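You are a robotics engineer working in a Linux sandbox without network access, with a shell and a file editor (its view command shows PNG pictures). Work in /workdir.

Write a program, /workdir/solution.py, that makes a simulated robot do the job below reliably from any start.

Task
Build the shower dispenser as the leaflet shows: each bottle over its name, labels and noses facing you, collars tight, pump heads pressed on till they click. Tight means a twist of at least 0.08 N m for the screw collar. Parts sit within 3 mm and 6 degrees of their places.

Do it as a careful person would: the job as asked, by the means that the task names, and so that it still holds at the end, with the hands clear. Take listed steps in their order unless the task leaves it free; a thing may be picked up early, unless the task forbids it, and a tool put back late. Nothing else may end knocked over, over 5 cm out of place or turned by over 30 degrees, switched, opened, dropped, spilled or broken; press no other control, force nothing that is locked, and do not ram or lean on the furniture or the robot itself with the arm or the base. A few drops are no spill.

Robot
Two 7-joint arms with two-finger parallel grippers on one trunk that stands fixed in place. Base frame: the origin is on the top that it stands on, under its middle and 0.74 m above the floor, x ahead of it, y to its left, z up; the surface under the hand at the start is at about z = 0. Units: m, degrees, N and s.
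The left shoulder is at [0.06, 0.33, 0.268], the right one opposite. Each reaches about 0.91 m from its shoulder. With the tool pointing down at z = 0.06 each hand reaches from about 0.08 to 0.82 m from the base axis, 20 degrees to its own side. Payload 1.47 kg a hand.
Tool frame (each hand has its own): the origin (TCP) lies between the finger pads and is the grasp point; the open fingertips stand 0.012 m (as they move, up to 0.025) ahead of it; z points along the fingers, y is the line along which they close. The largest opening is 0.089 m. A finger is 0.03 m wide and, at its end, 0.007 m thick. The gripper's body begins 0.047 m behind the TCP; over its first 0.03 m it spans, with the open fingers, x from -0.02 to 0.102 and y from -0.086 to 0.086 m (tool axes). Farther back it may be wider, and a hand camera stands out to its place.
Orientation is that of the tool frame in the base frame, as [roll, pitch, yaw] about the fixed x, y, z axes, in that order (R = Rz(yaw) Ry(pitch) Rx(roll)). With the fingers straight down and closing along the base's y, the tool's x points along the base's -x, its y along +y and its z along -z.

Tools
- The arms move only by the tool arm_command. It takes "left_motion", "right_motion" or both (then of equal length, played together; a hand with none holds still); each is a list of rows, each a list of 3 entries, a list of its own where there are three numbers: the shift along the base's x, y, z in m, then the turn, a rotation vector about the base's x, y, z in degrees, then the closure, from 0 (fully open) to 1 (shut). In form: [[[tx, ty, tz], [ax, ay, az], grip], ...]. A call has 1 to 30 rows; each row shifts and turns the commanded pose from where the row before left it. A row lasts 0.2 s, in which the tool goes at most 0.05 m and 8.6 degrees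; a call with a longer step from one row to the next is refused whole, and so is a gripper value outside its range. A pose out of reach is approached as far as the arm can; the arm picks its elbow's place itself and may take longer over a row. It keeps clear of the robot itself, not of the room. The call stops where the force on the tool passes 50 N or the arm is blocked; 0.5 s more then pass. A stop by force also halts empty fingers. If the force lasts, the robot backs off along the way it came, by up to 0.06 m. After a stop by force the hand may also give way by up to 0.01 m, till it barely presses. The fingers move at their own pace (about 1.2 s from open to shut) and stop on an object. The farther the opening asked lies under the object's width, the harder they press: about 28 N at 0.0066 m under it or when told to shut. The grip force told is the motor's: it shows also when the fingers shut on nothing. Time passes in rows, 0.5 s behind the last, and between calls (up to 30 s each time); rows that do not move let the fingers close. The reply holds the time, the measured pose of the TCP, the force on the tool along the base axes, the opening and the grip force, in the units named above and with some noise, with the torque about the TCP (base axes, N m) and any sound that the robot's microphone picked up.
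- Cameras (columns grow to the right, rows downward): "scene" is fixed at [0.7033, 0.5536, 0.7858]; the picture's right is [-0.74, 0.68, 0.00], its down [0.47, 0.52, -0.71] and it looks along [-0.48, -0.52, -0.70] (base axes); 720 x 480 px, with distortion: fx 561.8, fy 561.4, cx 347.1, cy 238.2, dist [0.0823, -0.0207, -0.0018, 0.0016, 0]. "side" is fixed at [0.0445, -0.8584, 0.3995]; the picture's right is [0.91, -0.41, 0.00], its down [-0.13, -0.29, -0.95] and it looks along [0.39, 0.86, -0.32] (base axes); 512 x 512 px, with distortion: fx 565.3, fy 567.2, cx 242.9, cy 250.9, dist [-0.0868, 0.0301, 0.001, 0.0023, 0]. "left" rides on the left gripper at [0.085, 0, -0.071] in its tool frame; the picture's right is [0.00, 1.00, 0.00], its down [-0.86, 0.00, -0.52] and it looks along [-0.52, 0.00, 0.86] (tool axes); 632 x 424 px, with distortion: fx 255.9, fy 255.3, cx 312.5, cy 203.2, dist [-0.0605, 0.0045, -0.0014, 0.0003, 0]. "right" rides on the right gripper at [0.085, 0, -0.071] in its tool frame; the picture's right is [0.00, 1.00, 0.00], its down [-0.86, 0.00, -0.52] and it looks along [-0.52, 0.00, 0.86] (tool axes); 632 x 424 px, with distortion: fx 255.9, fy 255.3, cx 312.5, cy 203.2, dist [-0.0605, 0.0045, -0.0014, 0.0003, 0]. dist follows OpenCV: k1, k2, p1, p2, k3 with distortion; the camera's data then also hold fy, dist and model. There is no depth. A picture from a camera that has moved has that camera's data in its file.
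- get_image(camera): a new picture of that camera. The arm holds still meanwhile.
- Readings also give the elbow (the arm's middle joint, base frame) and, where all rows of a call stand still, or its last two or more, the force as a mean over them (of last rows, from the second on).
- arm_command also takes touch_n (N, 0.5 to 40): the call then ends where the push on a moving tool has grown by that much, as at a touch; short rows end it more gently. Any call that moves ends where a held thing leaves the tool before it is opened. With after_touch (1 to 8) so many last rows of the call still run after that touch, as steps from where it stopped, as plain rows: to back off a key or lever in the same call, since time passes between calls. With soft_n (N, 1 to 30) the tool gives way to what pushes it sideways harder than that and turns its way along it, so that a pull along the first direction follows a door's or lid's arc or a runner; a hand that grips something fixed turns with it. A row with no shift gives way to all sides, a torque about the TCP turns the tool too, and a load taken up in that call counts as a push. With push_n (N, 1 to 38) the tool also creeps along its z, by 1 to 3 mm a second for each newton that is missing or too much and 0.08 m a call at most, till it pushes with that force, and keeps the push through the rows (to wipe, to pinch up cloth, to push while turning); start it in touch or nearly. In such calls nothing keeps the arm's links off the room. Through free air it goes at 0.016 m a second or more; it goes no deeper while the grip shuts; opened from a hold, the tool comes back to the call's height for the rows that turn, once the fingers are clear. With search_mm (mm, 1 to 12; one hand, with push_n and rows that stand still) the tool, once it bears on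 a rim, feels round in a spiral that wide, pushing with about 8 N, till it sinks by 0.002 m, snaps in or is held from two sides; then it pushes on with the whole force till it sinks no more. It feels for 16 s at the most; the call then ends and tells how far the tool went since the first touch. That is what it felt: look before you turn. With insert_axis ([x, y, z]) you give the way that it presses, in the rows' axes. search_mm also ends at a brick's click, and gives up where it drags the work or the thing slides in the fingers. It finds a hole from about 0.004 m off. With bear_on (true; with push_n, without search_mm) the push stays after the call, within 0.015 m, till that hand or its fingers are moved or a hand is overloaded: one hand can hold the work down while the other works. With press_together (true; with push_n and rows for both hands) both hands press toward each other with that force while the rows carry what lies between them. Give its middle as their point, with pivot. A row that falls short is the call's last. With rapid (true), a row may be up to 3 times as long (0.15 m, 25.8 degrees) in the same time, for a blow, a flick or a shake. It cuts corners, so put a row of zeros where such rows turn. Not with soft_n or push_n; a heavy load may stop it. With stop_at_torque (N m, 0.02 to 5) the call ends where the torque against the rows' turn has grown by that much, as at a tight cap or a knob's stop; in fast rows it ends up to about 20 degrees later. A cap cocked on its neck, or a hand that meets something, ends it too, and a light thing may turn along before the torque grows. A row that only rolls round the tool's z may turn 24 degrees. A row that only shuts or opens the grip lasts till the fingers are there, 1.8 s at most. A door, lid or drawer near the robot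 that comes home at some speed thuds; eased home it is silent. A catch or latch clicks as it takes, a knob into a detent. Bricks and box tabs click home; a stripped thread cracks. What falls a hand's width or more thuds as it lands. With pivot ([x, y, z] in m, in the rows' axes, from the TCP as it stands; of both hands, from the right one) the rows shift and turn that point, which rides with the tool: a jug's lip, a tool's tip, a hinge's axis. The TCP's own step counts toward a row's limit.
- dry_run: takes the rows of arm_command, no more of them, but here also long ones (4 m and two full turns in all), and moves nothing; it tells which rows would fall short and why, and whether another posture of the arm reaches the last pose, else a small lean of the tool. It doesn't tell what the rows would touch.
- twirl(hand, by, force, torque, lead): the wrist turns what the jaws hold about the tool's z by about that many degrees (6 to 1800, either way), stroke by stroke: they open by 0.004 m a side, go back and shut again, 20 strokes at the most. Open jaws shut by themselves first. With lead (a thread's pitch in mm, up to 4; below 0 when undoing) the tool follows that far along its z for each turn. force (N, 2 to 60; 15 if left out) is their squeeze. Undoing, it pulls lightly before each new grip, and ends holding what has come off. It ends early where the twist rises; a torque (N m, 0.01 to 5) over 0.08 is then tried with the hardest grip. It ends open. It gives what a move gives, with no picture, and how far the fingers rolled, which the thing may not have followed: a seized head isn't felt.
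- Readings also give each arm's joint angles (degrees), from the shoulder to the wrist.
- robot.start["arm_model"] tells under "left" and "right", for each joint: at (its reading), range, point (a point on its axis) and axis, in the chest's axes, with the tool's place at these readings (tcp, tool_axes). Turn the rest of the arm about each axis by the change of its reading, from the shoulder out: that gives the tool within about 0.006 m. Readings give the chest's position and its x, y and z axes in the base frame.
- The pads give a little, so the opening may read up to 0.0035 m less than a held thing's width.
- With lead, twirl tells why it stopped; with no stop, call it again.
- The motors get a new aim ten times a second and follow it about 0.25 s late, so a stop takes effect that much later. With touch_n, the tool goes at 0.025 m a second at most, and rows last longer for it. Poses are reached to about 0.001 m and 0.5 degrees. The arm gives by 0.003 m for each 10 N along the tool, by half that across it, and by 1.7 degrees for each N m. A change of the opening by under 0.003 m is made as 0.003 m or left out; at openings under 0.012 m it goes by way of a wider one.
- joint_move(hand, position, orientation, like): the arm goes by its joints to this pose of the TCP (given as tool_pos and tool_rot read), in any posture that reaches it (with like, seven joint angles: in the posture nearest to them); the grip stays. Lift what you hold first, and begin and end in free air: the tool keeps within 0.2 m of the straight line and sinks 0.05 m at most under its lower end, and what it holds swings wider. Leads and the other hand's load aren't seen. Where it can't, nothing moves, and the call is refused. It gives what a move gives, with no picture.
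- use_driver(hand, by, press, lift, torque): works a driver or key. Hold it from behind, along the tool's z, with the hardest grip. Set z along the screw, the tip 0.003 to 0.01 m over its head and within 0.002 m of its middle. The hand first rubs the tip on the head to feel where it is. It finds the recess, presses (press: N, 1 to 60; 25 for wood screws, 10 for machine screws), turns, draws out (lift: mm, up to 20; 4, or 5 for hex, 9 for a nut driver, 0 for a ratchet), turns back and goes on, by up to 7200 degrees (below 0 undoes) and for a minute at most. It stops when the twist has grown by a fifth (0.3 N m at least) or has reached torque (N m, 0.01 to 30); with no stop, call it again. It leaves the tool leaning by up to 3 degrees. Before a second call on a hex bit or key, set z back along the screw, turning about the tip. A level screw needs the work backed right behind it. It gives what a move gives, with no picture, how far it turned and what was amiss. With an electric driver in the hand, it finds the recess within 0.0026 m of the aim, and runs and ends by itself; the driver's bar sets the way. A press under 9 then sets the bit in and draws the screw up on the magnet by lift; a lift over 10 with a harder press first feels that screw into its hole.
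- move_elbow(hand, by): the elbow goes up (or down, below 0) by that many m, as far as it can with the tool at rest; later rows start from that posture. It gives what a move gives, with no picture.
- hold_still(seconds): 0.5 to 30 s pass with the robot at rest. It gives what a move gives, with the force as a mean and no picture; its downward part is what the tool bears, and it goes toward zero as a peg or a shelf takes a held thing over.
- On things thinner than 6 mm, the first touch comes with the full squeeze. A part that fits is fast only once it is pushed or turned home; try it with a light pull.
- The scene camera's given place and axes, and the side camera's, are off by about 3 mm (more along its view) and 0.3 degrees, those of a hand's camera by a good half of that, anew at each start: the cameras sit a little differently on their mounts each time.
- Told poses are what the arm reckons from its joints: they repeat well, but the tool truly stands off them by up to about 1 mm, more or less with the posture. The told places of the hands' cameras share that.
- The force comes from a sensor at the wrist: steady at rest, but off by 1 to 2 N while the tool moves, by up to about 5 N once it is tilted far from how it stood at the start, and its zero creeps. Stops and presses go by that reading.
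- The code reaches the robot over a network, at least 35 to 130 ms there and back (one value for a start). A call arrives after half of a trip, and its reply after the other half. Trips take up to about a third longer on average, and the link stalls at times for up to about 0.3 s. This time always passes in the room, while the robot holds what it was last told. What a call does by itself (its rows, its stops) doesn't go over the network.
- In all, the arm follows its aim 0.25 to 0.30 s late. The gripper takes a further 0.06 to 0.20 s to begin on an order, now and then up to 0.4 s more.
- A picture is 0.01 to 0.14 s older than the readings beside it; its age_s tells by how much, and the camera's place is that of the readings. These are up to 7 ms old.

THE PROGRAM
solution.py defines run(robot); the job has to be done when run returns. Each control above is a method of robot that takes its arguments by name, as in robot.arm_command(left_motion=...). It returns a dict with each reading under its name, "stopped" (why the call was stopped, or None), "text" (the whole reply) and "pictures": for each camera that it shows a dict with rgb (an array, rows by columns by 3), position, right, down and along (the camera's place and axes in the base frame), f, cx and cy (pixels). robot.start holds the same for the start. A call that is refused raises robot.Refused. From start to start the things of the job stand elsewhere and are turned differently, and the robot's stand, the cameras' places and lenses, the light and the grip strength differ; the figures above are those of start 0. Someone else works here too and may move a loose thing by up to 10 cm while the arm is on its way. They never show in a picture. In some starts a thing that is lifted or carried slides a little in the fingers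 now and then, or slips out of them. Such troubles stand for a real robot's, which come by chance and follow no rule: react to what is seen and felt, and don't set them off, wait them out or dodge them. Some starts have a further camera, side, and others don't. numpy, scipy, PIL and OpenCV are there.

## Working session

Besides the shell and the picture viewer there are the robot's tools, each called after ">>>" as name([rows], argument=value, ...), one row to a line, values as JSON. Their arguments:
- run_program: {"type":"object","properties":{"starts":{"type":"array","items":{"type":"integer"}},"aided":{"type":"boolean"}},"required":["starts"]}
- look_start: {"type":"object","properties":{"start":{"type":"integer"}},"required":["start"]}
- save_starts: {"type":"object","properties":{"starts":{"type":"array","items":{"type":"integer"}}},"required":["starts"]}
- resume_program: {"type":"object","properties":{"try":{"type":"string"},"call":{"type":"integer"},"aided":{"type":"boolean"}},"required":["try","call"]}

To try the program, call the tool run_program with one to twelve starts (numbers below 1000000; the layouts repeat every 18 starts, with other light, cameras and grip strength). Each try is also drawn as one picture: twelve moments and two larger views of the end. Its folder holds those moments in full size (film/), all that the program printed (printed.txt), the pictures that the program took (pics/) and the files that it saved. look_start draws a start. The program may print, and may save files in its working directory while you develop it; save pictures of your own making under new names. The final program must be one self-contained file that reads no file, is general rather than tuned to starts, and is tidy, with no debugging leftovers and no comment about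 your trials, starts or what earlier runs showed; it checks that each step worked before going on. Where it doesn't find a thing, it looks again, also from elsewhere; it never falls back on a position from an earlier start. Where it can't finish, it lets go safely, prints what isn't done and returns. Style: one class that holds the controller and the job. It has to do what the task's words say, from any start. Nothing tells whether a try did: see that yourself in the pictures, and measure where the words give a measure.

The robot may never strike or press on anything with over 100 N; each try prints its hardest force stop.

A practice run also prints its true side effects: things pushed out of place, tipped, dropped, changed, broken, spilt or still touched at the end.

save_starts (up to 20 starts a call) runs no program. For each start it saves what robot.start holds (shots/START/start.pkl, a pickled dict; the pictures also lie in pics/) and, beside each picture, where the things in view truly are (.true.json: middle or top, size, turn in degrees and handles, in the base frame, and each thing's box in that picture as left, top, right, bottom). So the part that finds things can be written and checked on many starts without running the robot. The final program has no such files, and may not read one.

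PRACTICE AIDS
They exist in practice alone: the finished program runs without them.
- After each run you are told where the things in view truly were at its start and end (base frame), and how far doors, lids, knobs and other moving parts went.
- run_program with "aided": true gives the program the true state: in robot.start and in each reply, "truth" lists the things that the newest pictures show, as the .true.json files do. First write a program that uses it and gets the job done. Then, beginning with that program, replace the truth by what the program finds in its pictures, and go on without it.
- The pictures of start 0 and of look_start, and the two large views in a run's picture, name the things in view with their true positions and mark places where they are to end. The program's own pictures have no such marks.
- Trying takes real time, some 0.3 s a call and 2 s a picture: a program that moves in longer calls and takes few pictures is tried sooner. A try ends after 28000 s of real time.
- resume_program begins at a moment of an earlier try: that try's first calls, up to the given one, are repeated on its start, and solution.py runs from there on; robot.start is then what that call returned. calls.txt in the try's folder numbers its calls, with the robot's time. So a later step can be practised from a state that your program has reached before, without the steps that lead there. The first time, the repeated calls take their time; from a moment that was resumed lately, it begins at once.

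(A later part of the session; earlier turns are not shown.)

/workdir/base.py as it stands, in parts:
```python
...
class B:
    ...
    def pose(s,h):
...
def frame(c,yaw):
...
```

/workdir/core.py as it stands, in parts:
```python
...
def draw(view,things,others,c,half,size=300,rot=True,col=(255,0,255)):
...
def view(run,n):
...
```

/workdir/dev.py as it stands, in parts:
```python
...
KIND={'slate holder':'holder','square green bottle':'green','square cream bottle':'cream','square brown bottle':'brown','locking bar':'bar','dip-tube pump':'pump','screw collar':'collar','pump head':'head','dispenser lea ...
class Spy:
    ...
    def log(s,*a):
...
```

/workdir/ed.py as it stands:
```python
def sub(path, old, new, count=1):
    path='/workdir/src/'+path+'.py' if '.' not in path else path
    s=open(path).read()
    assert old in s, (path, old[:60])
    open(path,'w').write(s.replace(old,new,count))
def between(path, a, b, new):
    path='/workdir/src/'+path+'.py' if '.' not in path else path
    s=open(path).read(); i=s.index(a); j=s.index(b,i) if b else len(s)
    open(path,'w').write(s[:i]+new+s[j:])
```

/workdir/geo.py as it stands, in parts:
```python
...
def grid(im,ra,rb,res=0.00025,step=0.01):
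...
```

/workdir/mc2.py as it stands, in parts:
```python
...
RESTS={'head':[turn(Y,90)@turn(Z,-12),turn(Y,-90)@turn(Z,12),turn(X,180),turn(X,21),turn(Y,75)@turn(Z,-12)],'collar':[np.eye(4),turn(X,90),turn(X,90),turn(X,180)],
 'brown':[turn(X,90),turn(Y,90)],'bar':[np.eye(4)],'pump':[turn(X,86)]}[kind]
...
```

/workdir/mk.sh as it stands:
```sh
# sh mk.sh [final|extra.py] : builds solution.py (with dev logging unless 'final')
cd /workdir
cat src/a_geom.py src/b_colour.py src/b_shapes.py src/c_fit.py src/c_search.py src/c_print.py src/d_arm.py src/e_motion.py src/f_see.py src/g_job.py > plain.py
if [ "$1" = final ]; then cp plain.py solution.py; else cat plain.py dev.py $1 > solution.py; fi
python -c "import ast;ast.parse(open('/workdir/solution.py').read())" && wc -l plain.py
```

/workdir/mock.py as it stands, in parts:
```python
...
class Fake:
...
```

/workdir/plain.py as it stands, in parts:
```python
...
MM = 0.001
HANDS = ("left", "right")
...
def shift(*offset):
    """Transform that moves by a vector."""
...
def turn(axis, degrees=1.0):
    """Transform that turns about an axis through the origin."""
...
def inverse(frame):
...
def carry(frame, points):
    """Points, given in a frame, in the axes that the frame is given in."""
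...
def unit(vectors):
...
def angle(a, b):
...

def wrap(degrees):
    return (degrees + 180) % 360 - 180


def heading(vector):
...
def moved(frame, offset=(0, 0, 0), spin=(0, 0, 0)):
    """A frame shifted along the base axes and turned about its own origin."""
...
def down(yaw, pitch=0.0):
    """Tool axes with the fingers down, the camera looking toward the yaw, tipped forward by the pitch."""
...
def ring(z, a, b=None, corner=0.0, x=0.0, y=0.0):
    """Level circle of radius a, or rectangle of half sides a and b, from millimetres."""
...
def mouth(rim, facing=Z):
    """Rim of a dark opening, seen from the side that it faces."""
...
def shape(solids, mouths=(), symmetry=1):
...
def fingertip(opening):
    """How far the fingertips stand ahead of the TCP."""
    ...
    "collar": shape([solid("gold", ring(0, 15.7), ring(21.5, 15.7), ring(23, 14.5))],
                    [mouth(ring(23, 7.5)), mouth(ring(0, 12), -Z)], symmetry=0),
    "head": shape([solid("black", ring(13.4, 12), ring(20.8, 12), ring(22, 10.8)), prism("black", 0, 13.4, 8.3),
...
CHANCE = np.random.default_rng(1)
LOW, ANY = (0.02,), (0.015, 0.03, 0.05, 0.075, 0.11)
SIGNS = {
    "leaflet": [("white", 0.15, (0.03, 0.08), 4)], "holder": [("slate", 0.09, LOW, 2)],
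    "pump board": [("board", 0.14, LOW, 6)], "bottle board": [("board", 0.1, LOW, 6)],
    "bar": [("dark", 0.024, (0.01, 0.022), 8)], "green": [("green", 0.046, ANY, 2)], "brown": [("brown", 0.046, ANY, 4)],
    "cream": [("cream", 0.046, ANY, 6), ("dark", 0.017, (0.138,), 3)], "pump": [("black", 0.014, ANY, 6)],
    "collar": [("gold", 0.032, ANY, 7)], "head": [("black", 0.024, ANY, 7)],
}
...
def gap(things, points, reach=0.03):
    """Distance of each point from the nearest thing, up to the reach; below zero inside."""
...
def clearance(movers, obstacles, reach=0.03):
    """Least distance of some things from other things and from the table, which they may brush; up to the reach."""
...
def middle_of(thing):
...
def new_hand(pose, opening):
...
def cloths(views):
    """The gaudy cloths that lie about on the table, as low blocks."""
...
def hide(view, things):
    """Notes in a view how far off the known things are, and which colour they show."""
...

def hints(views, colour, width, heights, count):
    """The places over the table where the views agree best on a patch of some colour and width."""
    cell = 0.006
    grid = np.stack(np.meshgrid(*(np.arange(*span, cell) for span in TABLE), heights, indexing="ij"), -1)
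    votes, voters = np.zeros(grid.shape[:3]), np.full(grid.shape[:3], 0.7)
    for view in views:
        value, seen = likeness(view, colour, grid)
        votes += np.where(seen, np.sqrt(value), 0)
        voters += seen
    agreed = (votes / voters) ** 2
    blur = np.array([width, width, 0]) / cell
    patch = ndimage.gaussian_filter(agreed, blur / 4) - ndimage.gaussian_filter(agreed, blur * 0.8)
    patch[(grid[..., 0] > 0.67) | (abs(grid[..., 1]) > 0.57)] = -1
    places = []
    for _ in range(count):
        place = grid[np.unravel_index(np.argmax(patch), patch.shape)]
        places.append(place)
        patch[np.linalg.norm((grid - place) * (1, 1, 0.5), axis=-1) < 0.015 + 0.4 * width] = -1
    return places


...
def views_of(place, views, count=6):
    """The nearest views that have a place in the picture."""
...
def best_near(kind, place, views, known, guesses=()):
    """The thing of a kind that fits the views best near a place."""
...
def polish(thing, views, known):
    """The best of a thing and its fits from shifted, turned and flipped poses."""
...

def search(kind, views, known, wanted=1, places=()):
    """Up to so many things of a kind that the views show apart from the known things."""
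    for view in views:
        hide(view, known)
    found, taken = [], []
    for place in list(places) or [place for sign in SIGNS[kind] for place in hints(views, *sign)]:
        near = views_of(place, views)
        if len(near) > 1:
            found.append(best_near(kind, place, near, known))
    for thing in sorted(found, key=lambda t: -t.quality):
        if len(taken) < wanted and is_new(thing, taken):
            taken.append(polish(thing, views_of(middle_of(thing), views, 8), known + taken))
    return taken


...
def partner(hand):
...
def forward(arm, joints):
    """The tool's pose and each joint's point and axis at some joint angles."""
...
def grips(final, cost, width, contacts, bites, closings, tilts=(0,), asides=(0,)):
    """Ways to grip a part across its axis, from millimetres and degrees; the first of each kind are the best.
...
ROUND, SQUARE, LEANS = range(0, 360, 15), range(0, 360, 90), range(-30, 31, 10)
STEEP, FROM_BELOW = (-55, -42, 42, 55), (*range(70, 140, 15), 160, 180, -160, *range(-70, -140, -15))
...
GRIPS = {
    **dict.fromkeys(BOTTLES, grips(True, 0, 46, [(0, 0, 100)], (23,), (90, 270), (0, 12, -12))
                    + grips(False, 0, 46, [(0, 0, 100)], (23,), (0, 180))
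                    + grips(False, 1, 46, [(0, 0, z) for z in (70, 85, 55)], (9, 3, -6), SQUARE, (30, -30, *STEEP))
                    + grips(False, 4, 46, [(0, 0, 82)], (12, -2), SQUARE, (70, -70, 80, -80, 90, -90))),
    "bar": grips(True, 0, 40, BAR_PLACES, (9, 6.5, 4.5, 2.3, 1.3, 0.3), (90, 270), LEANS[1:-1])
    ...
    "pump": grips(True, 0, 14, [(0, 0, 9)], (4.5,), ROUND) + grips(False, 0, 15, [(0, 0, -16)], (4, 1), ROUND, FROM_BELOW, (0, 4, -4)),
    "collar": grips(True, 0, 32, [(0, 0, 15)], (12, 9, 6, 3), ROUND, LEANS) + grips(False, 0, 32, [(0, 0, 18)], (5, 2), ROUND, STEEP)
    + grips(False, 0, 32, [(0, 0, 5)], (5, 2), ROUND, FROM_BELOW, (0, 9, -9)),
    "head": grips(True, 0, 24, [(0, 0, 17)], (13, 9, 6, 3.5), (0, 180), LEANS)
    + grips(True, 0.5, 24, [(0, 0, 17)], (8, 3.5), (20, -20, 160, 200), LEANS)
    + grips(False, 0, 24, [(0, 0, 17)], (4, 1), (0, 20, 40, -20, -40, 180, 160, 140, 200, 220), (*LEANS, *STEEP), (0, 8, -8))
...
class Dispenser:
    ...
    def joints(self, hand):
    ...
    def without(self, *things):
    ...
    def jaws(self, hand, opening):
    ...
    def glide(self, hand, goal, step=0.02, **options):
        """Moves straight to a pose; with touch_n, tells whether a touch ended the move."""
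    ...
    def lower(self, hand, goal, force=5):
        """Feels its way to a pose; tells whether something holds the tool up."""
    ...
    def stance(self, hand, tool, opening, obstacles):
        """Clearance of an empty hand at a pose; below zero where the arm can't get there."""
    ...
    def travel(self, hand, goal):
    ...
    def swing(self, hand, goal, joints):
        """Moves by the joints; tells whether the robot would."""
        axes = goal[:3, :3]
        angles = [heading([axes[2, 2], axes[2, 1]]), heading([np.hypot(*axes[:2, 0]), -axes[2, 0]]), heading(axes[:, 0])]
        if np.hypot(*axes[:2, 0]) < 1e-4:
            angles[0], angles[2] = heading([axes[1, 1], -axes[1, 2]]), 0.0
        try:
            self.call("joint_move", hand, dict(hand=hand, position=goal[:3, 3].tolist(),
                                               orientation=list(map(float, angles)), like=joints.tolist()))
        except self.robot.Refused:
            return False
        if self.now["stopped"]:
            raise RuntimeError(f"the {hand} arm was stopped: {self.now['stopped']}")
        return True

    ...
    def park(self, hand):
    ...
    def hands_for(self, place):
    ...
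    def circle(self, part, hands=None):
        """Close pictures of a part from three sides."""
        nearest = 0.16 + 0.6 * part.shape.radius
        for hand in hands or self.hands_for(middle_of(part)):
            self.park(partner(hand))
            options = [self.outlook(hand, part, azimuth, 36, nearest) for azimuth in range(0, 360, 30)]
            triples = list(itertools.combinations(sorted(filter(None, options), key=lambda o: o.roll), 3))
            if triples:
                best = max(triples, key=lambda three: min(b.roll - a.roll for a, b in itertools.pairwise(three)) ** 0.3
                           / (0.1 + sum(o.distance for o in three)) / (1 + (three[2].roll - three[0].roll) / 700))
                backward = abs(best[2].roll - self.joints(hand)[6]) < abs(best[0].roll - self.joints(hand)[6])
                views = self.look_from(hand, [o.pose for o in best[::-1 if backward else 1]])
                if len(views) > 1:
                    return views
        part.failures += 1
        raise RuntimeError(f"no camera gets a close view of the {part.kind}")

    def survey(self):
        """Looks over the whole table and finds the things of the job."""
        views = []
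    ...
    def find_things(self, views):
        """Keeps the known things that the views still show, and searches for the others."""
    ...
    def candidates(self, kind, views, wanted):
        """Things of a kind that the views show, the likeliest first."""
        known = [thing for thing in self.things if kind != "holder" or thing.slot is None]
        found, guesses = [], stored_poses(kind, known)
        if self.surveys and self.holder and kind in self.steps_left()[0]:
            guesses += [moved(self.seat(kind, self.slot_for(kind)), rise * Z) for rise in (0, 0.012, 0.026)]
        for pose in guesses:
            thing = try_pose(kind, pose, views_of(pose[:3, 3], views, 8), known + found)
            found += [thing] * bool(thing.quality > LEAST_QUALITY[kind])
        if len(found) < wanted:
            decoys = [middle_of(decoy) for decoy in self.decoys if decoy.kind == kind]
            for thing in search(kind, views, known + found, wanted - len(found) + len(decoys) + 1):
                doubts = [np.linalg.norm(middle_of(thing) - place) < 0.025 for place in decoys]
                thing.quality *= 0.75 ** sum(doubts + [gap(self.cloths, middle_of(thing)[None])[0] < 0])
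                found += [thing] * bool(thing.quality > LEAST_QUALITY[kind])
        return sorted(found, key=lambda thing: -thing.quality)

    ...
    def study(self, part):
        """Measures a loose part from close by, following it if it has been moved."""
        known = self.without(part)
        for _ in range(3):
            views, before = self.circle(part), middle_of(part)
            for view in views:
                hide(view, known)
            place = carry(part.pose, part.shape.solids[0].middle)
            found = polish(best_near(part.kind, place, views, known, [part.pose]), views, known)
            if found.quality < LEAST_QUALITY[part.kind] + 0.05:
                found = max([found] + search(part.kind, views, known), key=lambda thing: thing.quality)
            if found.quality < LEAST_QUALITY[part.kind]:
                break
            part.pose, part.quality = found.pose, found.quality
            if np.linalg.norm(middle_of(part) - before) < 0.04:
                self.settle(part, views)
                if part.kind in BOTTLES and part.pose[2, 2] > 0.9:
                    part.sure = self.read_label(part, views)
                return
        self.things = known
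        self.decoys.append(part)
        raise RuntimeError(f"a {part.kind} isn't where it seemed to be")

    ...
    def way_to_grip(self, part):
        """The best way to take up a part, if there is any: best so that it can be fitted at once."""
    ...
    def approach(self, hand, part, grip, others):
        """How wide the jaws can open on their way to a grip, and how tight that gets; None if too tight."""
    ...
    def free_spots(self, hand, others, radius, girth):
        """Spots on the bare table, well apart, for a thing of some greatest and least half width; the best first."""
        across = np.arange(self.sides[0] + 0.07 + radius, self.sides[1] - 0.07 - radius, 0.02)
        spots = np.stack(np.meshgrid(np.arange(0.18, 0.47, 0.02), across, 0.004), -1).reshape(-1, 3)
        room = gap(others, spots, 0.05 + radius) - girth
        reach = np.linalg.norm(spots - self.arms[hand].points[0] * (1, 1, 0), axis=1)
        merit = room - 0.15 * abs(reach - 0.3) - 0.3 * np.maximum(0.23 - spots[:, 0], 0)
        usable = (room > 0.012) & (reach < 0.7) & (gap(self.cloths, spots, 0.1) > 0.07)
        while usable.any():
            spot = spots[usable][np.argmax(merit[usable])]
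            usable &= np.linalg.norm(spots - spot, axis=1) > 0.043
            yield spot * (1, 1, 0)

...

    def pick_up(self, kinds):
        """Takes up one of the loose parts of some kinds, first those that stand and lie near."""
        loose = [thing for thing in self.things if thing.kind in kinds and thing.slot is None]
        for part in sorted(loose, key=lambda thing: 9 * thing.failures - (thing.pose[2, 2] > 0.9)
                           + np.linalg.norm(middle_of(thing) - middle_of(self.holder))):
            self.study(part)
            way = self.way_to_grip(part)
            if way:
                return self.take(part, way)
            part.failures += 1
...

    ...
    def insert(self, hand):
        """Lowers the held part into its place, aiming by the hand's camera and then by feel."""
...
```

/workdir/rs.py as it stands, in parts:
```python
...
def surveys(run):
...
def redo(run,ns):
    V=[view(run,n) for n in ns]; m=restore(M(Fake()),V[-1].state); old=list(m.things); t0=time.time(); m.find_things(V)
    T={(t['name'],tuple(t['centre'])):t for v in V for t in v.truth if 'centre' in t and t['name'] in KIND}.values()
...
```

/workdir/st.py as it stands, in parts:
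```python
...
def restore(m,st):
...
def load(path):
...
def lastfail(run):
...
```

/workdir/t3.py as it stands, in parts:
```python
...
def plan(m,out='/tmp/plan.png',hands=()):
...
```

```bash
cd /workdir && cat > nf.py <<'E'
# python nf.py RUN k kind : why a survey misses a thing
from rs import *
run,k,kind=sys.argv[1],int(sys.argv[2]),sys.argv[3]
V=[view(run,n) for n in surveys(run)[k]]; m=restore(M(Fake()),V[-1].state); m.find_things(V)
T={(t['name'],tuple(t['centre'])):t for v in V for t in v.truth if 'centre' in t and KIND.get(t['name'])==kind}.values()
known=[t for t in m.things if t.kind!=kind or min(np.linalg.norm(middle_of(t)-o['centre']) for o in T)<.02]
for v in V: hide(v,known)
H=[p for s in SIGNS[kind] for p in hints(V,*s)]
for o in T:
    c=np.array(o['centre'])
    if any(t.kind==kind and np.linalg.norm(middle_of(t)-c)<.02 for t in known): continue
    print('missed',c*1e3,o['tilt'],'hints',[int(1e3*np.linalg.norm(p-c)) for p in H])
    near=views_of(c,V); t=best_near(kind,c,near,known); print(' at truth q%.2f'%t.quality,(middle_of(t)-c)*1e3); t=polish(t,views_of(c,V,8),known); print(' polished q%.2f'%t.quality,(middle_of(t)-c)*1e3,'tilt %.0f'%angle(t.pose[:3,2],Z))
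    a=np.hstack([draw(v,[],[],c,30,150) for v in near])
    for v in near: v.rgb=np.dstack([v.maps[SIGNS[kind][0][0]]]*3)
    cv2.imwrite('/tmp/plan.png',np.vstack([a,np.hstack([draw(v,[t],known,c,30,150) for v in near])]))
E
sh mk.sh; i=0; for a in "020_start107 2" "020_start108 2" "020_start109 0" "020_start113 2"; do i=$((i+1)); python nf.py $a collar; cp /tmp/plan.png /tmp/q$i.png; done; python -c "
import cv2,numpy as np
I=[cv2.imread(f'/tmp/q{i}.png') for i in (1,2,3,4)]
I=[cv2.copyMakeBorder(i,0,0,0,900-i.shape[1],0) for i in I]
cv2.imwrite('/tmp/plan.png',cv2.resize(np.vstack([np.hstack(I[:2]),np.hstack(I[2:])]),None,fx=.75,fy=.75,interpolation=cv2.INTER_AREA))"
```

```text
1943 plain.py
missed [ 279. -174.   16.] 160 hints [310, 382, 416, 377, 334, 492, 360]
 at truth q0.26 [-0.   0.3  0. ]
 polished q0.26 [-0.3  0.1 -0.2] tilt 159
missed [262. -76.  16.] 22 hints [252, 383, 392, 416, 441, 463, 344]
 at truth q0.40 [-1.   0.3 -0.4]
 polished q0.40 [-1.   0.3 -0.4] tilt 23
missed [ 386. -176.   19.] 0 hints [170, 251, 129, 259, 235, 239, 380]
 at truth q0.27 [ 1.  -0.3  2.4]
 polished q0.27 [ 1.  -0.3  2.4] tilt 2Traceback (most recent call last):
  File "/workdir/nf.py", line 6, in <module>
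    known=[t for t in m.things if t.kind!=kind or min(np.linalg.norm(middle_of(t)-o['centre']) for o in T)<.02]
                                                  ~~~^^^^^^^^^^^^^^^^^^^^^^^^^^^^^^^^^^^^^^^^^^^^^^^^^^^^^
ValueError: min() iterable argument is empty
```

View /tmp/plan.png

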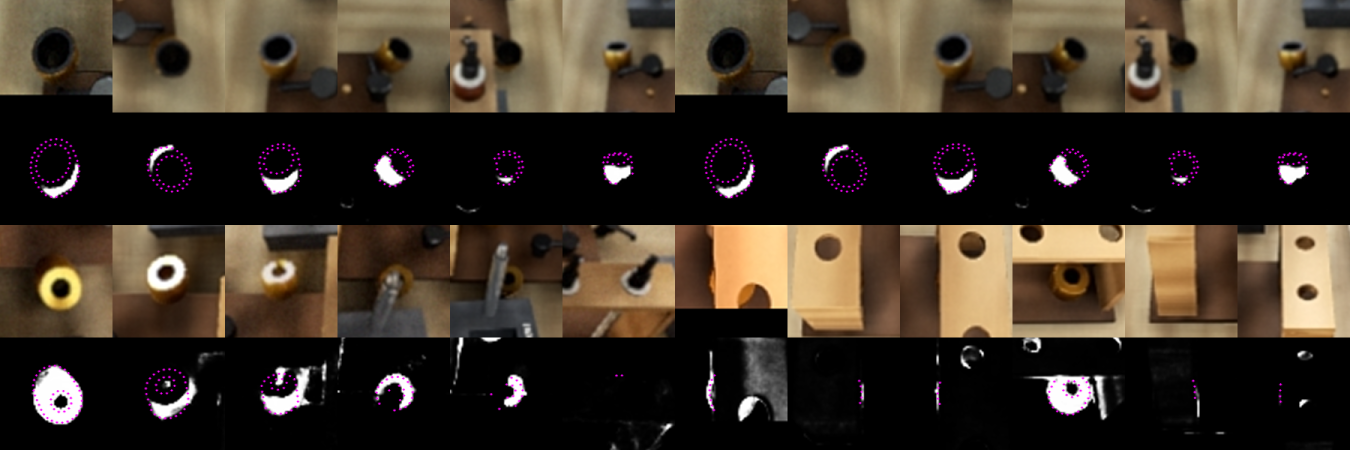

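```bash
cd /workdir && cat > /tmp/a.py <<'E'
import sys; sys.path.insert(0,'/workdir')
from rs import *
for run,k,c in (('020_start107',2,(279,-174,16)),('020_start107',3,(279,-174,16)),('020_start109',0,(262,-76,16)),('020_start113',2,(386,-176,19))):
    V=[view(run,n) for n in surveys(run)[k]]; m=restore(M(Fake()),V[-1].state); m.cloths=cloths(V); m.find_things(V)
    known=[t for t in m.things if t.kind!='collar' or t.slot is not None or k==0]
    for v in V: hide(v,known)
    for s in (('gold',.032,ANY,20),('dark',.02,(.02,.032),12)):
        H=hints(V,*s); print(run,k,s[0],' '.join('HIT' if np.linalg.norm(p*1e3-c)<25 else 'c' if gap(m.cloths,p[None]*(1,1,.2))[0]<.02 else '%d,%d,%d'%tuple(p*1e3) for p in H))
E
python /tmp/a.py; cat runs/020_start108/printed.txt | head -3 | cut -c1-200; grep DROP -A8 runs/020_start108/log.txt | cut -c1-150
```

```text
020_start107 2 gold c c c c c c c c c c c c c c c c c c c c
020_start107 2 dark HIT c c c c c 282,-247,20 276,-199,20 426,-337,20 432,-211,20 c 378,124,32
020_start107 3 gold 546,-283,110 c c c c c c c c c c c c c c c c c c c
020_start107 3 dark HIT c c c c c c 300,304,20 300,244,20 420,-211,20 c c
020_start109 0 gold c c c c c c c c HIT c c c c c c c c c c c
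020_start109 0 dark c 300,-169,20 c c 276,-235,20 288,-67,20 c c 246,328,32 c 330,142,20 246,298,32
020_start113 2 gold 336,-295,30 c c 486,-235,75 c c c c c c 492,-211,110 c 636,-403,15 c 630,-343,15 c c c c c
020_start113 2 dark c c HIT 330,-301,32 486,-259,20 c 234,-187,32 330,-277,20 234,-145,20 c c 234,-217,20
Trouble: the collar slipped out of the right hand.
Trouble: there is no loose collar.
Trouble: there is no loose collar.
 313   679  DROP collar
 314   681  . arm_c r  p [ 369.6 -193.3  173.8] F [-0.4 -0.1  0.5] o 31.2  
 315   682  . joint r  p [ 302.1 -102.3  239.7] F [-0.2 -0.4  0.2] o 31.2  
 316   683  . arm_c r  p [ 302.7 -102.6  200.5] F [-0.1 -0.2  0.2] o 31.2  
 317   685  . arm_c r  p [ 302.6 -102.7  200.4] F [-0.2 -0.3  0.3] o 59.6  
 318   686  . arm_c r  p [ 302.7 -102.7  200.3] F [-0.1 -0.4  0.4] o 0.0  
 318   686  !! do_step the collar slipped out of the right hand
 318   686 > survey
 319   689  . arm_c r  p [ 302.5 -102.   330.1] F [-0.1 -0.4  0.2] o 0.0  
```

```bash
cd /workdir && cat > /tmp/a.py <<'E'
import sys; sys.path.insert(0,'/workdir')
from st import *
m=lastfail('020_start113')
part=[t for t in m.things if t.kind=='collar' and t.slot is None][0]; others=m.without(part)
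pb=[t for t in m.things if t.kind=='pump board'][0]; print(carry(inverse(pb.pose),middle_of(part))*1e3)
rows=[]
for az in range(-30,50,10):
 for tilt in (45,50,55,60,65,70):
  for roll in (0,-15,15):
   for z in (15,21):
    for bite in (2,-2):
     for aside in (0,8):
      tool=shift(part.pose[:3,3]+z*MM*Z)@down(az,tilt)@turn(Z,roll)@shift(-aside*MM*-1,0,bite*MM-fingertip(.032))
      for flip in (0,180):
        t=tool@turn(Z,flip); H=new_hand(t,.038)
        rows.append((round(1e3*clearance([H],others),1),az,tilt,roll,z,bite,aside,flip,min(others,key=lambda o:clearance([H],[o])).kind if 0 else ''))
for r in sorted(rows,reverse=True)[:12]: print(r)
E
python /tmp/a.py
```

```text
[-53.6  66.7  18.9]
(np.float64(3.1), 40, 60, -15, 21, -2, 0, 180, '')
(np.float64(2.5), 40, 60, 0, 21, -2, 0, 180, '')
(np.float64(2.5), 40, 50, 15, 21, -2, 0, 180, '')
(np.float64(2.3), 30, 50, 0, 21, -2, 8, 180, '')
(np.float64(2.3), 30, 45, 0, 21, -2, 8, 180, '')
(np.float64(2.2), 40, 65, 0, 21, -2, 0, 180, '')
(np.float64(2.2), 40, 65, -15, 21, -2, 0, 180, '')
(np.float64(2.2), 40, 55, 0, 21, -2, 0, 180, '')
(np.float64(2.2), 40, 50, 0, 21, -2, 8, 180, '')
(np.float64(2.2), 30, 55, 0, 21, -2, 8, 180, '')
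(np.float64(2.1), 30, 50, 15, 21, -2, 0, 180, '')
(np.float64(1.8), 40, 65, 0, 15, -2, 0, 180, '')
```

```bash
cd /workdir && python - <<'E'
from ed import *
sub('c_search','def hints(views, colour, width, heights, count):\n    """The places over the table where the views agree best on a patch of some colour and width."""',
 'def hints(views, gaudy, colour, width, heights, count):\n    """The places where the views agree best on a patch of some colour and width; gaudy things count for little."""')
sub('c_search','''    patch[(grid[..., 0] > 0.67)''','''    patch[gap(gaudy, grid[:, :, 0].reshape(-1, 3) * (1, 1, 0), 0.04).reshape(grid.shape[:2]) < 0.02] *= 0.15
    patch[(grid[..., 0] > 0.67)''')
sub('c_search','def search(kind, views, known, wanted=1, places=()):','def search(kind, views, known, gaudy, wanted=1):')
sub('c_search','for place in list(places) or [place for sign in SIGNS[kind] for place in hints(views, *sign)]:','for place in [place for sign in SIGNS[kind] for place in hints(views, gaudy, *sign)]:')
sub('f_see','search(kind, views, known + found, wanted','search(kind, views, known + found, self.cloths, wanted')
sub('f_see','search(part.kind, views, known)','search(part.kind, views, known, self.cloths)')
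sub('b_shapes','"collar": [("gold", 0.032, ANY, 7)]','"collar": [("gold", 0.032, ANY, 7), ("dark", 0.02, (0.02, 0.032), 4)]')
sub('b_shapes','mouth(ring(0, 12), -Z)]','mouth(ring(0, 14.3), -Z)]')
sub('e_motion','''        """Moves by the joints; tells whether the robot would."""
''','''        """Moves by the joints, a wide sweep in halves; tells whether the robot would."""
        halfway = (self.joints(hand) + joints) / 2
        if abs(joints - halfway)[0] > 40 and not self.swing(hand, forward(self.arms[hand], halfway)[0], halfway):
            return False
''')
sub('g_job','''0.3 * np.maximum(0.23 - spots[:, 0], 0)
''','''0.3 * np.maximum(0.23 - spots[:, 0], 0)
        merit -= 0.3 * np.maximum(0.3 - abs(spots[:, 1:2] - self.sides).min(1), 0)
''')
E
sh mk.sh; sed -i 's/hints(V,\*s)/hints(V,m.cloths,*s)/; s/m.find_things(V)$/m.cloths=cloths(V); m.find_things(V)/' nf.py; sed -i 's/t0=time.time(); m.find_things(V)/t0=time.time(); m.cloths=cloths(V); m.find_things(V)/' rs.py
for a in "020_start107 2" "020_start107 3" "020_start109 0" "020_start113 2"; do echo $a; python nf.py $a collar; done; python nf.py 020_start113 0 cream; cat mc2.py fs.py | cut -c1-220
```

```text
1948 plain.py
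020_start107 2
020_start107 3
020_start109 0
020_start113 2
missed [351. 411.  76.] 0 hints [712, 939, 187, 973, 231, 930, 606, 114, 771]
 at truth q0.32 [ 0.4  0.2 -1. ]
 polished q0.32 [ 0.4  0.2 -0.9] tilt 0
# python mc2.py kind n seed RUN..: can a dropped part be fetched at its stage of the job?
from t3 import *
import core,glob,copy,io,contextlib; core.in_sight=lambda *a:1
kind,n,seed=sys.argv[1],int(sys.argv[2]),int(sys.argv[3]); R=np.random.default_rng(seed)
RESTS={'head':[turn(Y,90)@turn(Z,-12),turn(Y,-90)@turn(Z,12),turn(X,180),turn(X,21),turn(Y,75)@turn(Z,-12)],'collar':[np.eye(4),turn(X,90),turn(X,90),turn(X,180)],
 'brown':[turn(X,90),turn(Y,90)],'bar':[np.eye(4)],'pump':[turn(X,86)]}[kind]
ORDER=['green','cream','brown','bar','pump','collar','head']; nbad=0; N=0
for run in sys.argv[4:]:
  first=load(f'{run}/state_make_room.pkl')
  C=cloths([view(run,k) for k in sorted(int(f.split('/')[-1][:-4]) for f in glob.glob(f'/workdir/runs/{run}/views/*.pkl'))[:10]])
  k=0
  while k<n:
    m=load(f'{run}/state_make_room.pkl'); m.cloths=C
    for h in HANDS: m.robot.put(h,PARKED[h],posture(m.arms[h],PARKED[h]))
    m.now=m.robot.now
    for kk in ORDER[:ORDER.index(kind)]:
        for t in [t for t in m.things if t.kind==kk]:
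            s=m.slot_for(kk); t.pose=m.seat(kk,s); t.slot=s; t.done=True
    same=[t for t in m.things if t.kind==kind]; p=same[0]
    for t in same[1:]: s=m.slot_for(kind); t.pose=m.seat(kind,s); t.slot=s; t.done=True
    base=m.without(p); a=R.uniform(0,1.3); c=middle_of(p)*(1-a)+middle_of(m.holder)*a+R.normal(size=3)*.07
    P=turn(Z,R.uniform(0,360))@RESTS[R.integers(len(RESTS))]; P=moved(P,c-carry(P,p.shape.middle))
    fl=ground(c*(1,1,0)+.05*Z,base); P=moved(P,(fl-carry(P,p.shape.corners)[:,2].min())*Z); p.pose=P
    if gap(base+C,carry(P,p.shape.skin)).min()<-.0005 or c[0]<.1: continue
    k+=1; N+=1; t0=time.time(); errs=[]
    for i in range(4):
        try: m.fetch((kind,)); break
        except RuntimeError as e: errs.append(str(e)[:28])
    else:
        nbad+=1; near=min((gap([t],carry(P,p.shape.skin),.2).min(),t.kind) for t in base if t.kind!='bottle board' or fl<.004)
        print('FAIL',run[-8:],k,carry(P,p.shape.middle)*1e3,'z',P[:3,2]*10,'%.0f %s'%(near[0]*1e3,near[1]),m.say[:70],set(errs),flush=True)
        p.pose=P; pickle.dump((m.things,C,m.sides),open(f'/tmp/bad_{kind}_{run[-8:]}_{k}.pkl','wb')); plan(m,f'/tmp/bad_{kind}_{run[-8:]}_{k}.png'); continue
    if errs or m.say.count(' ')>3: print('  ok',run[-8:],k,m.say,errs,flush=True)
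print(kind,'bad',nbad,'of',N)
# python fs.py k PREFIX..: first survey of logged runs redone offline (every second run from k); prints weak or wrong finds
from rs import *
import os
runs=sorted(r for r in os.listdir('runs') if r.startswith(tuple(sys.argv[2:])))[int(sys.argv[1])::2]
for run in runs:
    V=[view(run,n) for n in surveys(run)[0]]; m=restore(M(Fake()),V[-1].state); t0=time.time()
    for v in V: m.sort_colours(v)
    m.find_things(V); out=[]
    T={(t['name'],tuple(t['centre'])):t for v in V for t in v.truth if 'centre' in t and t['name'] in KIND}.values()
    for t in m.things[3:]:
        e=1e3*min(np.linalg.norm(middle_of(t)-o['centre']) for o in T if KIND[o['name']]==t.kind)
        if e>6 or t.quality<.33 or t.kind in ('leaflet','bottle board'): out.append(f'{t.kind[:2]}{t.quality*100:.0f}'+(f' ERR{e:.0f}' if e>6 else ''))
    print(run[2]+run[9:],*out,[k for k in COUNTS if m.missing(k)] or '','%.0fs'%(time.time()-t0),flush=True)
```

```bash
cd /workdir && python - <<'E'
s=open('mc2.py').read()
s=s.replace("# python mc2.py kind n seed RUN..: can a dropped part","# python mc3.py kind n seed RUN..: can a part that someone moved")
s=s.replace("same=[t for t in m.things if t.kind==kind]; p=same[0]","same=[t for t in m.things if t.kind==kind]; R.shuffle(same); p=same[0]")
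s=s.replace("a=R.uniform(0,1.3); c=middle_of(p)*(1-a)+middle_of(m.holder)*a+R.normal(size=3)*.07","c=middle_of(p)+turn(Z,R.uniform(0,360))[:3,0]*R.uniform(.03,.1)")
s=s.replace("P=turn(Z,R.uniform(0,360))@RESTS[R.integers(len(RESTS))]","P=turn(Z,R.uniform(-20,20))@p.pose")
s=s.replace("range(4):\n        try","range(3):\n        try")
open('mc3.py','w').write(s)
E
(timeout 560 python mc3.py collar 8 1 020_start104 020_start107 020_start108 020_start112 020_start113 020_start118 020_start78 020_start86 > /tmp/o1 2>&1 &) ; timeout 560 python mc3.py head 8 1 020_start104 020_start107 020_start108 020_start112 020_start113 020_start118 020_start78 020_start86 > /tmp/o2 2>&1; sleep 5; cut -c1-170 /tmp/o1 /tmp/o2
```

```text
head bad 0 of 64
```

```bash
sleep 30; cut -c1-170 /tmp/o1; pgrep -f mc3 | wc -l
```

```text
FAIL start108 2 [ 434.  -340.4   20. ] z [-0.4  0.1 10. ] 0 pump board  coNONE[40s] coNONE[38s] coNONE[36s] {'there is no way to grip a co'}
2
```

```bash
sleep 240; cut -c1-170 /tmp/o1; pgrep -f mc3 | wc -l
```

```text
FAIL start108 2 [ 434.  -340.4   20. ] z [-0.4  0.1 10. ] 0 pump board  coNONE[40s] coNONE[38s] coNONE[36s] {'there is no way to grip a co'}
FAIL start112 8 [ 377.5 -272.6   20.8] z [-0.6  0.6 10. ] 0 pump board  coNONE[28s] coNONE[27s] coNONE[27s] {'there is no way to grip a co'}
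collar bad 2 of 64
0
```

```bash
cd /workdir && cat > mo.py <<'E'
# python mo.py PREFIX..: things that moved between two pictures while no hand held anything
import sys,glob,pickle,numpy as np
from types import SimpleNamespace
for r in sorted(sum([glob.glob(f'runs/{p}*') for p in sys.argv[1:]],[])):
    ns=sorted(int(f.split('/')[-1][:-4]) for f in glob.glob(r+'/views/*')); L=open(r+'/log.txt').read().split('\n')
    busy={int(l.split()[0]) for l in L if 'touch_n' in l or 'twirl' in l or '!!' in l}; last={}; out=[]
    for n in ns:
        d=pickle.load(open(f'{r}/views/{n}.pkl','rb')); cur={}
        if d['state']['loads']: busy|={n,n+1}
        for o in d['truth']:
            if 'centre' in o and 'shirt' not in o['name']: cur.setdefault(o['name'],[]).append(np.array(o['centre']))
        for k,c in cur.items():
            full=3 if k in('screw collar','pump head','dip-tube pump') else 1
            if k in last and not any(last[k][0]<b<=n for b in busy):
                for p in c:
                    e=[np.linalg.norm(p-q) for q in last[k][1]]
                    if min(e)>.015:
                        gone=[q for q in last[k][1] if min(np.linalg.norm(q-x) for x in c)>.01]; q=min(gone,key=lambda q:np.linalg.norm(q-p))
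                        out.append(f'{n} {k.split()[-1]} {np.round((p-q)*1e3)[:2]}'); last.pop(k); break
            if len(c)==full: last[k]=(n,c)
    if out: print(r[5:],'; '.join(out)[:200])
E
python mo.py 016 017 018 019 020 2>&1 | tail -40
```

```text
017_start54 26 holder [-54.  54.]; 28 holder [-14.  12.]
018_start51 86 holder [-71. -16.]
019_start102 26 holder [-70. -26.]
019_start92 109 holder [ 30. -29.]; 113 holder [ 20. -20.]
020_start113 387 collar [19. 16.]
```

```bash
cd /workdir && sed -i "s/or '!!' in l}/or 'slipped' in l}/; s/last.pop(k); break/last[k]=(n,[x for x in last[k][1] if x is not q]+[p]); break/" mo.py && python mo.py 016 017 018 019 020 2>&1 | tail -40
```

```text
016_start45 42 holder [-77. -10.]
016_start46 82 holder [89.  6.]
017_start54 26 holder [-54.  54.]; 28 holder [-14.  12.]
018_start51 86 holder [-71. -16.]
019_start102 26 holder [-70. -26.]
019_start92 109 holder [ 30. -29.]; 113 holder [ 20. -20.]
020_start105 388 head [-13.  -9.]; 388 leaflet [ -31. -155.]
020_start113 382 collar [47. 38.]; 387 collar [19. 16.]
```

```bash
cd /workdir && python - <<'E'
from ed import *
sub('d_arm','''    "collar": grips(True, 0, 32, [(0, 0, 15)], (12, 9, 6, 3), ROUND, LEANS) + grips(False, 0, 32, [(0, 0, 18)], (5, 2), ROUND, STEEP)
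''','''    "collar": grips(True, 0, 32, [(0, 0, 15)], (12, 9, 6, 3), ROUND, LEANS)
    + grips(False, 0, 32, [(0, 0, 18)], (5, 2), ROUND, STEEP)
    + grips(False, 9, 32, [(0, 0, 20)], (1, -2), range(0, 360, 10), (*STEEP, 49, -49, 61, -61), (0, 7, -7))
''')
E
sh mk.sh; cat > /tmp/a.py <<'E'
import sys; sys.path.insert(0,'/workdir')
from st import *
m=lastfail('020_start113')
part=[t for t in m.things if t.kind=='collar' and t.slot is None][0]; others=m.without(part); part.failures=1
pb=[t for t in m.things if t.kind=='pump board'][0]
G=[g for g in GRIPS['collar'] if g.frame[2,2]<-.47]
for y in (50,67,85,120)[int(sys.argv[1])::2]:
  row=[]
  for x in (-62,-54,-30,0,30,54,62):
    part.pose=pb.pose@shift(x*MM,y*MM,.008*(y<100)); n=0
    for g in G:
        n+=bool(m.approach('right',part,g,others))
        if n>8: break
    row.append(n)
  print(y,row,flush=True)
E
(timeout 500 python /tmp/a.py 0 > /tmp/o1 &); timeout 500 python /tmp/a.py 1; sleep 20; cat /tmp/o1
```

```text
1950 plain.py
67 [0, 0, 1, 9, 9, 2, 0]
120 [0, 0, 0, 0, 9, 9, 9]
50 [0, 0, 9, 9, 9, 9, 9]
85 [0, 0, 1, 9, 9, 0, 0]
```

```bash
cd /workdir && python - <<'E'
from ed import *
sub('d_arm','''    + grips(False, 9, 32, [(0, 0, 20)], (1, -2), range(0, 360, 10), (*STEEP, 49, -49, 61, -61), (0, 7, -7))
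''','')
sub('a_geom','''def wrap(degrees):''','''def foremost(points, direction):
    """The middle of those points that lie farthest along a direction."""
    ahead = points @ unit(direction)
    return points[ahead > ahead.max() - 0.002].mean(0)


def wrap(degrees):''')
sub('g_job','''    def pick_up(self, kinds):''','''    def rakings(self, part):
        """Ways to drag a part into more room with the shut fingertips: hand, tool pose on its far edge, and pull."""
        others, skin = self.without(part), carry(part.pose, part.shape.skin) + 0.002 * Z
        pulls = np.array([0.05 * turn(Z, toward)[:3, 0] for toward in ROUND])
        for pull in pulls[np.argsort(-gap(others, middle_of(part) + 0.1 * Z + 1.5 * pulls, 0.15))[:10]]:
            if min(gap(others, skin + share * pull).min() for share in (0.25, 0.5, 0.75, 1)) < -0.001:
                continue
            for tilt, hand, piece, yaw, roll in itertools.product((0, 20, 35, 48, 60), self.hands_for(middle_of(part)),
                                                                  part.shape.solids, (0, 25, -25), SQUARE):
                axes = down(heading(-pull) + yaw, tilt) @ turn(Z, roll)
                edge = foremost(carry(part.pose, piece.corners), Z - 10 * pull) - 0.16 * pull - 0.005 * Z
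                tool = shift(edge - foremost(carry(axes, ring(fingertip(0) / MM, 15, 7)), 2 * pull - Z)) @ axes
                if all(self.stance(hand, moved(tool, share * pull + rise * Z), 0, others) > 0.003 + 0.08 * rise
                       for share, rise in ((0, 0), (0, 0.016), (0.5, 0), (1, 0), (1, 0.016), (1.5, 0.05), (1.5, 0.2))):
                    yield hand, tool, pull

    def rake(self, part, hand, tool, pull):
        """Drags a part out of a place where it can't be gripped."""
        self.park(partner(hand))
        self.jaws(hand, 0)
        self.travel(hand, moved(tool, 1.5 * pull + 0.05 * Z))
        if not (self.lower(hand, moved(tool, pull + 0.016 * Z)) or self.lower(hand, moved(tool, 0.016 * Z))):
            self.lower(hand, tool)
            self.lower(hand, moved(tool, pull), 12)
            part.pose = moved(part.pose, 0.6 * pull)
        for share, rise in ((1, 0.016), (1.5, 0.05)):
            self.glide(hand, moved(tool, share * pull + rise * Z), 0.005)

    def pick_up(self, kinds):''')
sub('g_job','''            part.failures += 1
        raise RuntimeError(f"there is no {'way''','''            part.failures += 1
        for part in loose:
            for raking in self.rakings(part):
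                return self.rake(part, *raking)
        raise RuntimeError(f"there is no {'way''')
E
sh mk.sh; cat > /tmp/a.py <<'E'
import sys; sys.path.insert(0,'/workdir')
from t3 import *
ims=[]
for run,k in (('020_start113','collar'),('020_start105','pump'),('020_start106','pump'),('019_start51','head'),('019_start86','brown'),('018_start51','brown')):
    m=lastfail(run); part=[t for t in m.things if t.kind==k and t.slot is None][0]; t0=time.time()
    r=next(m.rakings(part),None); print(run,middle_of(part)*1e3,r and (r[0],r[1][:3,2]*10,r[1][:3,0]*10,r[2]*1e3),'%.0fs'%(time.time()-t0))
    c=middle_of(part); im=plan(m,hands=[new_hand(r[1],0)] if r else []); x,y=int(380-c[1]*700),int(500-c[0]*700); ims.append(cv2.copyMakeBorder(im,200,200,200,200,0,value=(255,)*3)[y+70:y+370,x+50:x+350])
    if r:
        try: m.rake(part,*r); w=m.way_to_grip(part); print('   then',m.say)
        except RuntimeError as e: print(e)
cv2.imwrite('/tmp/plan.png',np.vstack([np.hstack(ims[:3]),np.hstack(ims[3:])]))
E
timeout 570 python /tmp/a.py
```

```text
1986 plain.py
020_start113 [ 386.2 -175.7   18.6] None 5s
020_start105 [306.7 -92.5   7.9] None 5s
020_start106 [309.1 -40.6   7.7] None 6s
019_start51 [ 363.6 -124.6    9.9] None 2s
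019_start86 [160.7 -29.8  22.1] ('right', array([ -0.,   0., -10.]), array([ 2.6, -9.7, -0. ]), array([ 12.9, -48.3,   0. ])) 0s
   then  brR12*
018_start51 [84.6 62.5 21.3] ('left', array([ -0.,  -0., -10.]), array([10., -0., -0.]), array([ 0., 50.,  0.])) 3s
   then  brL21*
```

View /tmp/plan.png

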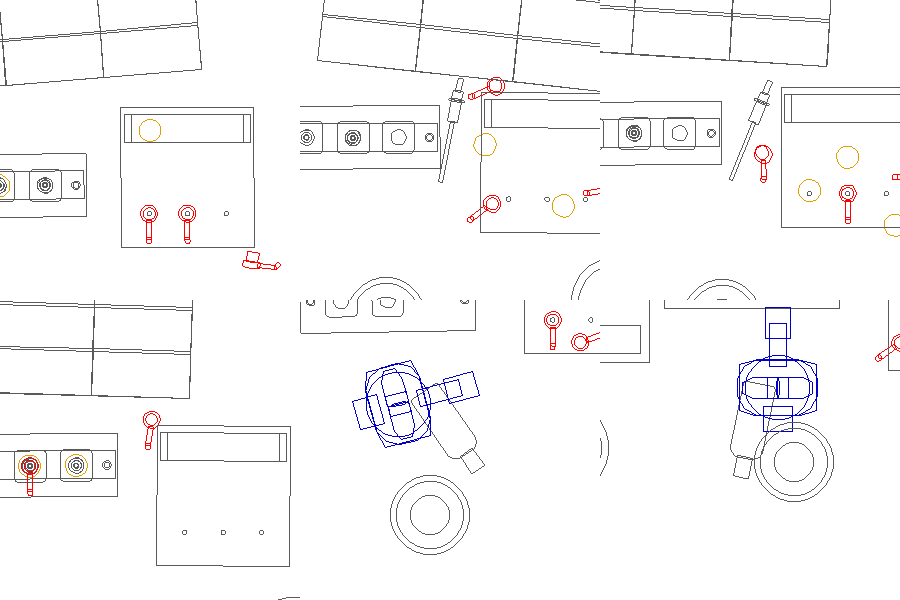

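```bash
cd /workdir && cat > /tmp/a.py <<'E'
import sys; sys.path.insert(0,'/workdir')
from t3 import *
for run,k in (('020_start113','collar'),('020_start105','pump'),('020_start106','pump'),('019_start51','head'))[int(sys.argv[1])::2]:
    m=lastfail(run); part=[t for t in m.things if t.kind==k and t.slot is None][0]; others=m.without(part); rows=[]
    for toward in (150,165,180,195,210):
        pull=.05*turn(Z,toward)[:3,0]
        for tilt,piece,yaw,roll in itertools.product((20,35,48,60,68),part.shape.solids[-1:],(0,25,-25),range(0,360,45)):
            axes = down(heading(-pull) + yaw, tilt) @ turn(Z, roll)
            for far in (1,0):
                edge = foremost(carry(part.pose, piece.corners), Z - 10 * pull) - 0.16 * pull - 0.005 * Z if far else foremost(carry(part.pose, piece.corners), Z)-.001*Z
                tool = shift(edge - foremost(carry(axes, ring(fingertip(0) / MM, 15, 7)), 2 * pull - Z)) @ axes
                H=new_hand(tool,0); c=clearance([H],others)
                if c>-.003: rows.append((round(c*1e3),far,toward,tilt,yaw,roll,[round(1e3*m.stance('right',moved(tool, share * pull + rise * Z), 0, others)) for share, rise in ((0, 0), (0, 0.016), (0.5, 0), (1, 0), (1, 0.016), (1.5, 0.05), (1.5, 0.2))]))
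    print(run,len(rows))
    for far in (1,0):
        for r in sorted([r for r in rows if r[1]==far],key=lambda r:-min(r[-1])-.1*r[0])[:3]: print('  ',r)
E
(timeout 500 python /tmp/a.py 0 > /tmp/o1 &); timeout 500 python /tmp/a.py 1; sleep 8; cat /tmp/o1
```

```text
020_start105 42
   (-3, 1, 180, 35, 25, 90, [-3, -3, -2, -1, -1, 21, 30])
   (-2, 1, 165, 48, 25, 180, [-2, -2, 0, -5, -2, 15, 30])
   (1, 1, 180, 60, 0, 225, [1, -4, 1, -7, 2, 18, 27])
   (-2, 0, 180, 35, 25, 90, [-2, -2, -3, -1, -1, 25, 30])
   (-1, 0, 180, 60, 0, 90, [-1, 0, -4, -4, 2, 6, 22])
   (-1, 0, 180, 60, 0, 270, [-1, 0, -4, -4, 2, 5, 23])
019_start51 42
   (3, 1, 180, 60, 0, 270, [3, 3, 3, 4, 11, 30, 30])
   (0, 1, 180, 60, 0, 90, [0, 0, 3, 4, 11, 30, 30])
   (-1, 1, 195, 60, -25, 270, [-1, 1, -2, 2, 10, 21, 21])
   (2, 0, 180, 60, 0, 90, [2, 2, 2, 9, 17, 30, 30])
   (2, 0, 180, 60, 0, 270, [2, 2, 2, 9, 17, 30, 30])
   (-1, 0, 165, 68, 25, 135, [-1, -1, 7, 7, 15, 24, 30])
020_start113 118
   (-2, 1, 150, 60, 25, 225, [-2, -3, 6, 1, 3, 14, 30])
   (3, 1, 150, 60, 25, 270, [3, -1, 1, -4, -1, 20, 30])
   (0, 1, 150, 60, 25, 135, [0, -3, -3, -4, -4, 10, 30])
   (7, 0, 150, 60, 25, 225, [7, 7, 4, 8, 10, 13, 30])
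   (3, 0, 165, 60, 0, 225, [3, 3, 5, 10, 8, 18, 21])
   (6, 0, 150, 60, 25, 270, [6, 9, 0, 4, 12, 26, 30])
020_start106 105
   (5, 1, 165, 48, 25, 45, [5, 11, -2, -3, 7, -3, -3])
   (-1, 1, 165, 35, 25, 90, [-1, -1, -1, -3, 0, -2, -2])
   (-3, 1, 165, 35, 25, 0, [-3, -3, 6, -1, 5, 2, 2])
   (0, 0, 165, 35, 25, 45, [0, 1, 2, 1, 11, 0, 0])
   (11, 0, 210, 48, -25, 180, [11, 8, -2, -4, 2, 27, 27])
   (4, 0, 210, 48, -25, 45, [4, 10, -4, -4, 3, 14, 30])
```

```bash
cd /workdir && python - <<'E'
from ed import *
between('g_job','    def rakings(self, part):','    def pick_up(self, kinds):','''    def rakings(self, part):
        """Ways to drag a part into more room with the shut fingertips: hand, tool pose on its top, and pull."""
        others, skin = self.without(part), carry(part.pose, part.shape.skin) + 0.002 * Z
        pulls = [0.05 * turn(Z, toward)[:3, 0] for toward in ROUND]
        pulls = [pull for pull in pulls if all(gap(others, skin + share * pull).min() > -0.001 for share in (0.3, 0.6, 1))]
        pulls.sort(key=lambda pull: -gap(others, middle_of(part) + 0.1 * Z + np.outer((1, 2, 3), pull), 0.12).sum())
        for pull in pulls[:6] * 600:
            hand, piece = HANDS[CHANCE.integers(2)], CHANCE.choice(part.shape.solids)
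            yaw, tilt, roll = CHANCE.uniform((-50, 0, 0), (50, 68, 360))
            axes = down(heading(-pull) + yaw, tilt) @ turn(Z, roll)
            tip = foremost(carry(axes, ring(fingertip(0) / MM, 15, 7)), -Z)
            tool = shift(foremost(carry(part.pose, piece.corners), Z) - tip) @ axes
            if all(self.stance(hand, moved(tool, share * pull + rise * Z), 0, others) > 0.002 + 0.08 * rise
                   for share, rise in ((0, 0), (0, 0.008), (0.5, 0), (1, 0), (1, 0.008), (1.5, 0.05), (1.5, 0.2))):
                yield hand, tool, pull

    def rake(self, part, hand, tool, pull):
        """Drags a part out of a place where it can't be gripped."""
        self.park(partner(hand))
        self.jaws(hand, 0)
        self.travel(hand, moved(tool, 1.5 * pull + 0.05 * Z))
        if not any(self.lower(hand, moved(tool, share * pull + 0.008 * Z)) for share in (1, 0)):
            self.lower(hand, moved(tool, -0.005 * Z), 3)
            self.glide(hand, moved(self.tool(hand), pull), 0.002, push_n=4, insert_axis=[0, 0, -1])
            part.pose = moved(part.pose, 0.6 * pull)
        for share, rise in ((1, 0.008), (1.5, 0.05)):
            self.glide(hand, moved(tool, share * pull + rise * Z), 0.005)

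''')
E
cat ed.py; grep -n 'def pick_up' src/g_job.py; sh mk.sh; cat > /tmp/a.py <<'E'
import sys; sys.path.insert(0,'/workdir')
from t3 import *
for run,k in (('020_start113','collar'),('020_start105','pump'),('020_start106','pump'),('019_start51','head'),('019_start86','brown'),('018_start51','brown')):
    m=lastfail(run); part=[t for t in m.things if t.kind==k and t.slot is None][0]; t0=time.time()
    R=list(itertools.islice(m.rakings(part),10)); r=R and R[0]; print(run,len(R),middle_of(part)*1e3,r and (r[0],r[1][:3,2]*10,r[1][:3,0]*10,r[2]*1e3),'%.0fs'%(time.time()-t0))
    if r:
        try: m.rake(part,*r); part.pose=moved(part.pose,.4*r[2]); w=m.way_to_grip(part); print('   then',m.say)
        except RuntimeError as e: print(e)
E
timeout 570 python /tmp/a.py
```

```text
def sub(path, old, new, count=1):
    path='/workdir/src/'+path+'.py' if '.' not in path else path
    s=open(path).read()
    assert old in s, (path, old[:60])
    open(path,'w').write(s.replace(old,new,count))
def between(path, a, b, new):
    path='/workdir/src/'+path+'.py' if '.' not in path else path
    s=open(path).read(); i=s.index(a); j=s.index(b,i) if b else len(s)
    open(path,'w').write(s[:i]+new+s[j:])
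230:    def pick_up(self, kinds):
1986 plain.py
020_start113 2 [ 386.2 -175.7   18.6] ('left', array([ 9. , -0.8, -4.2]), array([ 2.8, -6.4,  7.2]), array([-48.3,  12.9,   0. ])) 17s
   then  coR5[4s]
020_start105 0 [306.7 -92.5   7.9] [] 4s
020_start106 0 [309.1 -40.6   7.7] [] 11s
019_start51 0 [ 363.6 -124.6    9.9] [] 13s
019_start86 10 [160.7 -29.8  22.1] ('right', array([-7.8,  2. , -5.9]), array([ 2.7,  9.6, -0.3]), array([ 25. , -43.3,   0. ])) 0s
   then  brR12*
018_start51 10 [84.6 62.5 21.3] ('left', array([-4.4, -1.2, -8.9]), array([ 3.8, -9.2, -0.6]), array([25. , 43.3,  0. ])) 3s
   then  brL18*
```

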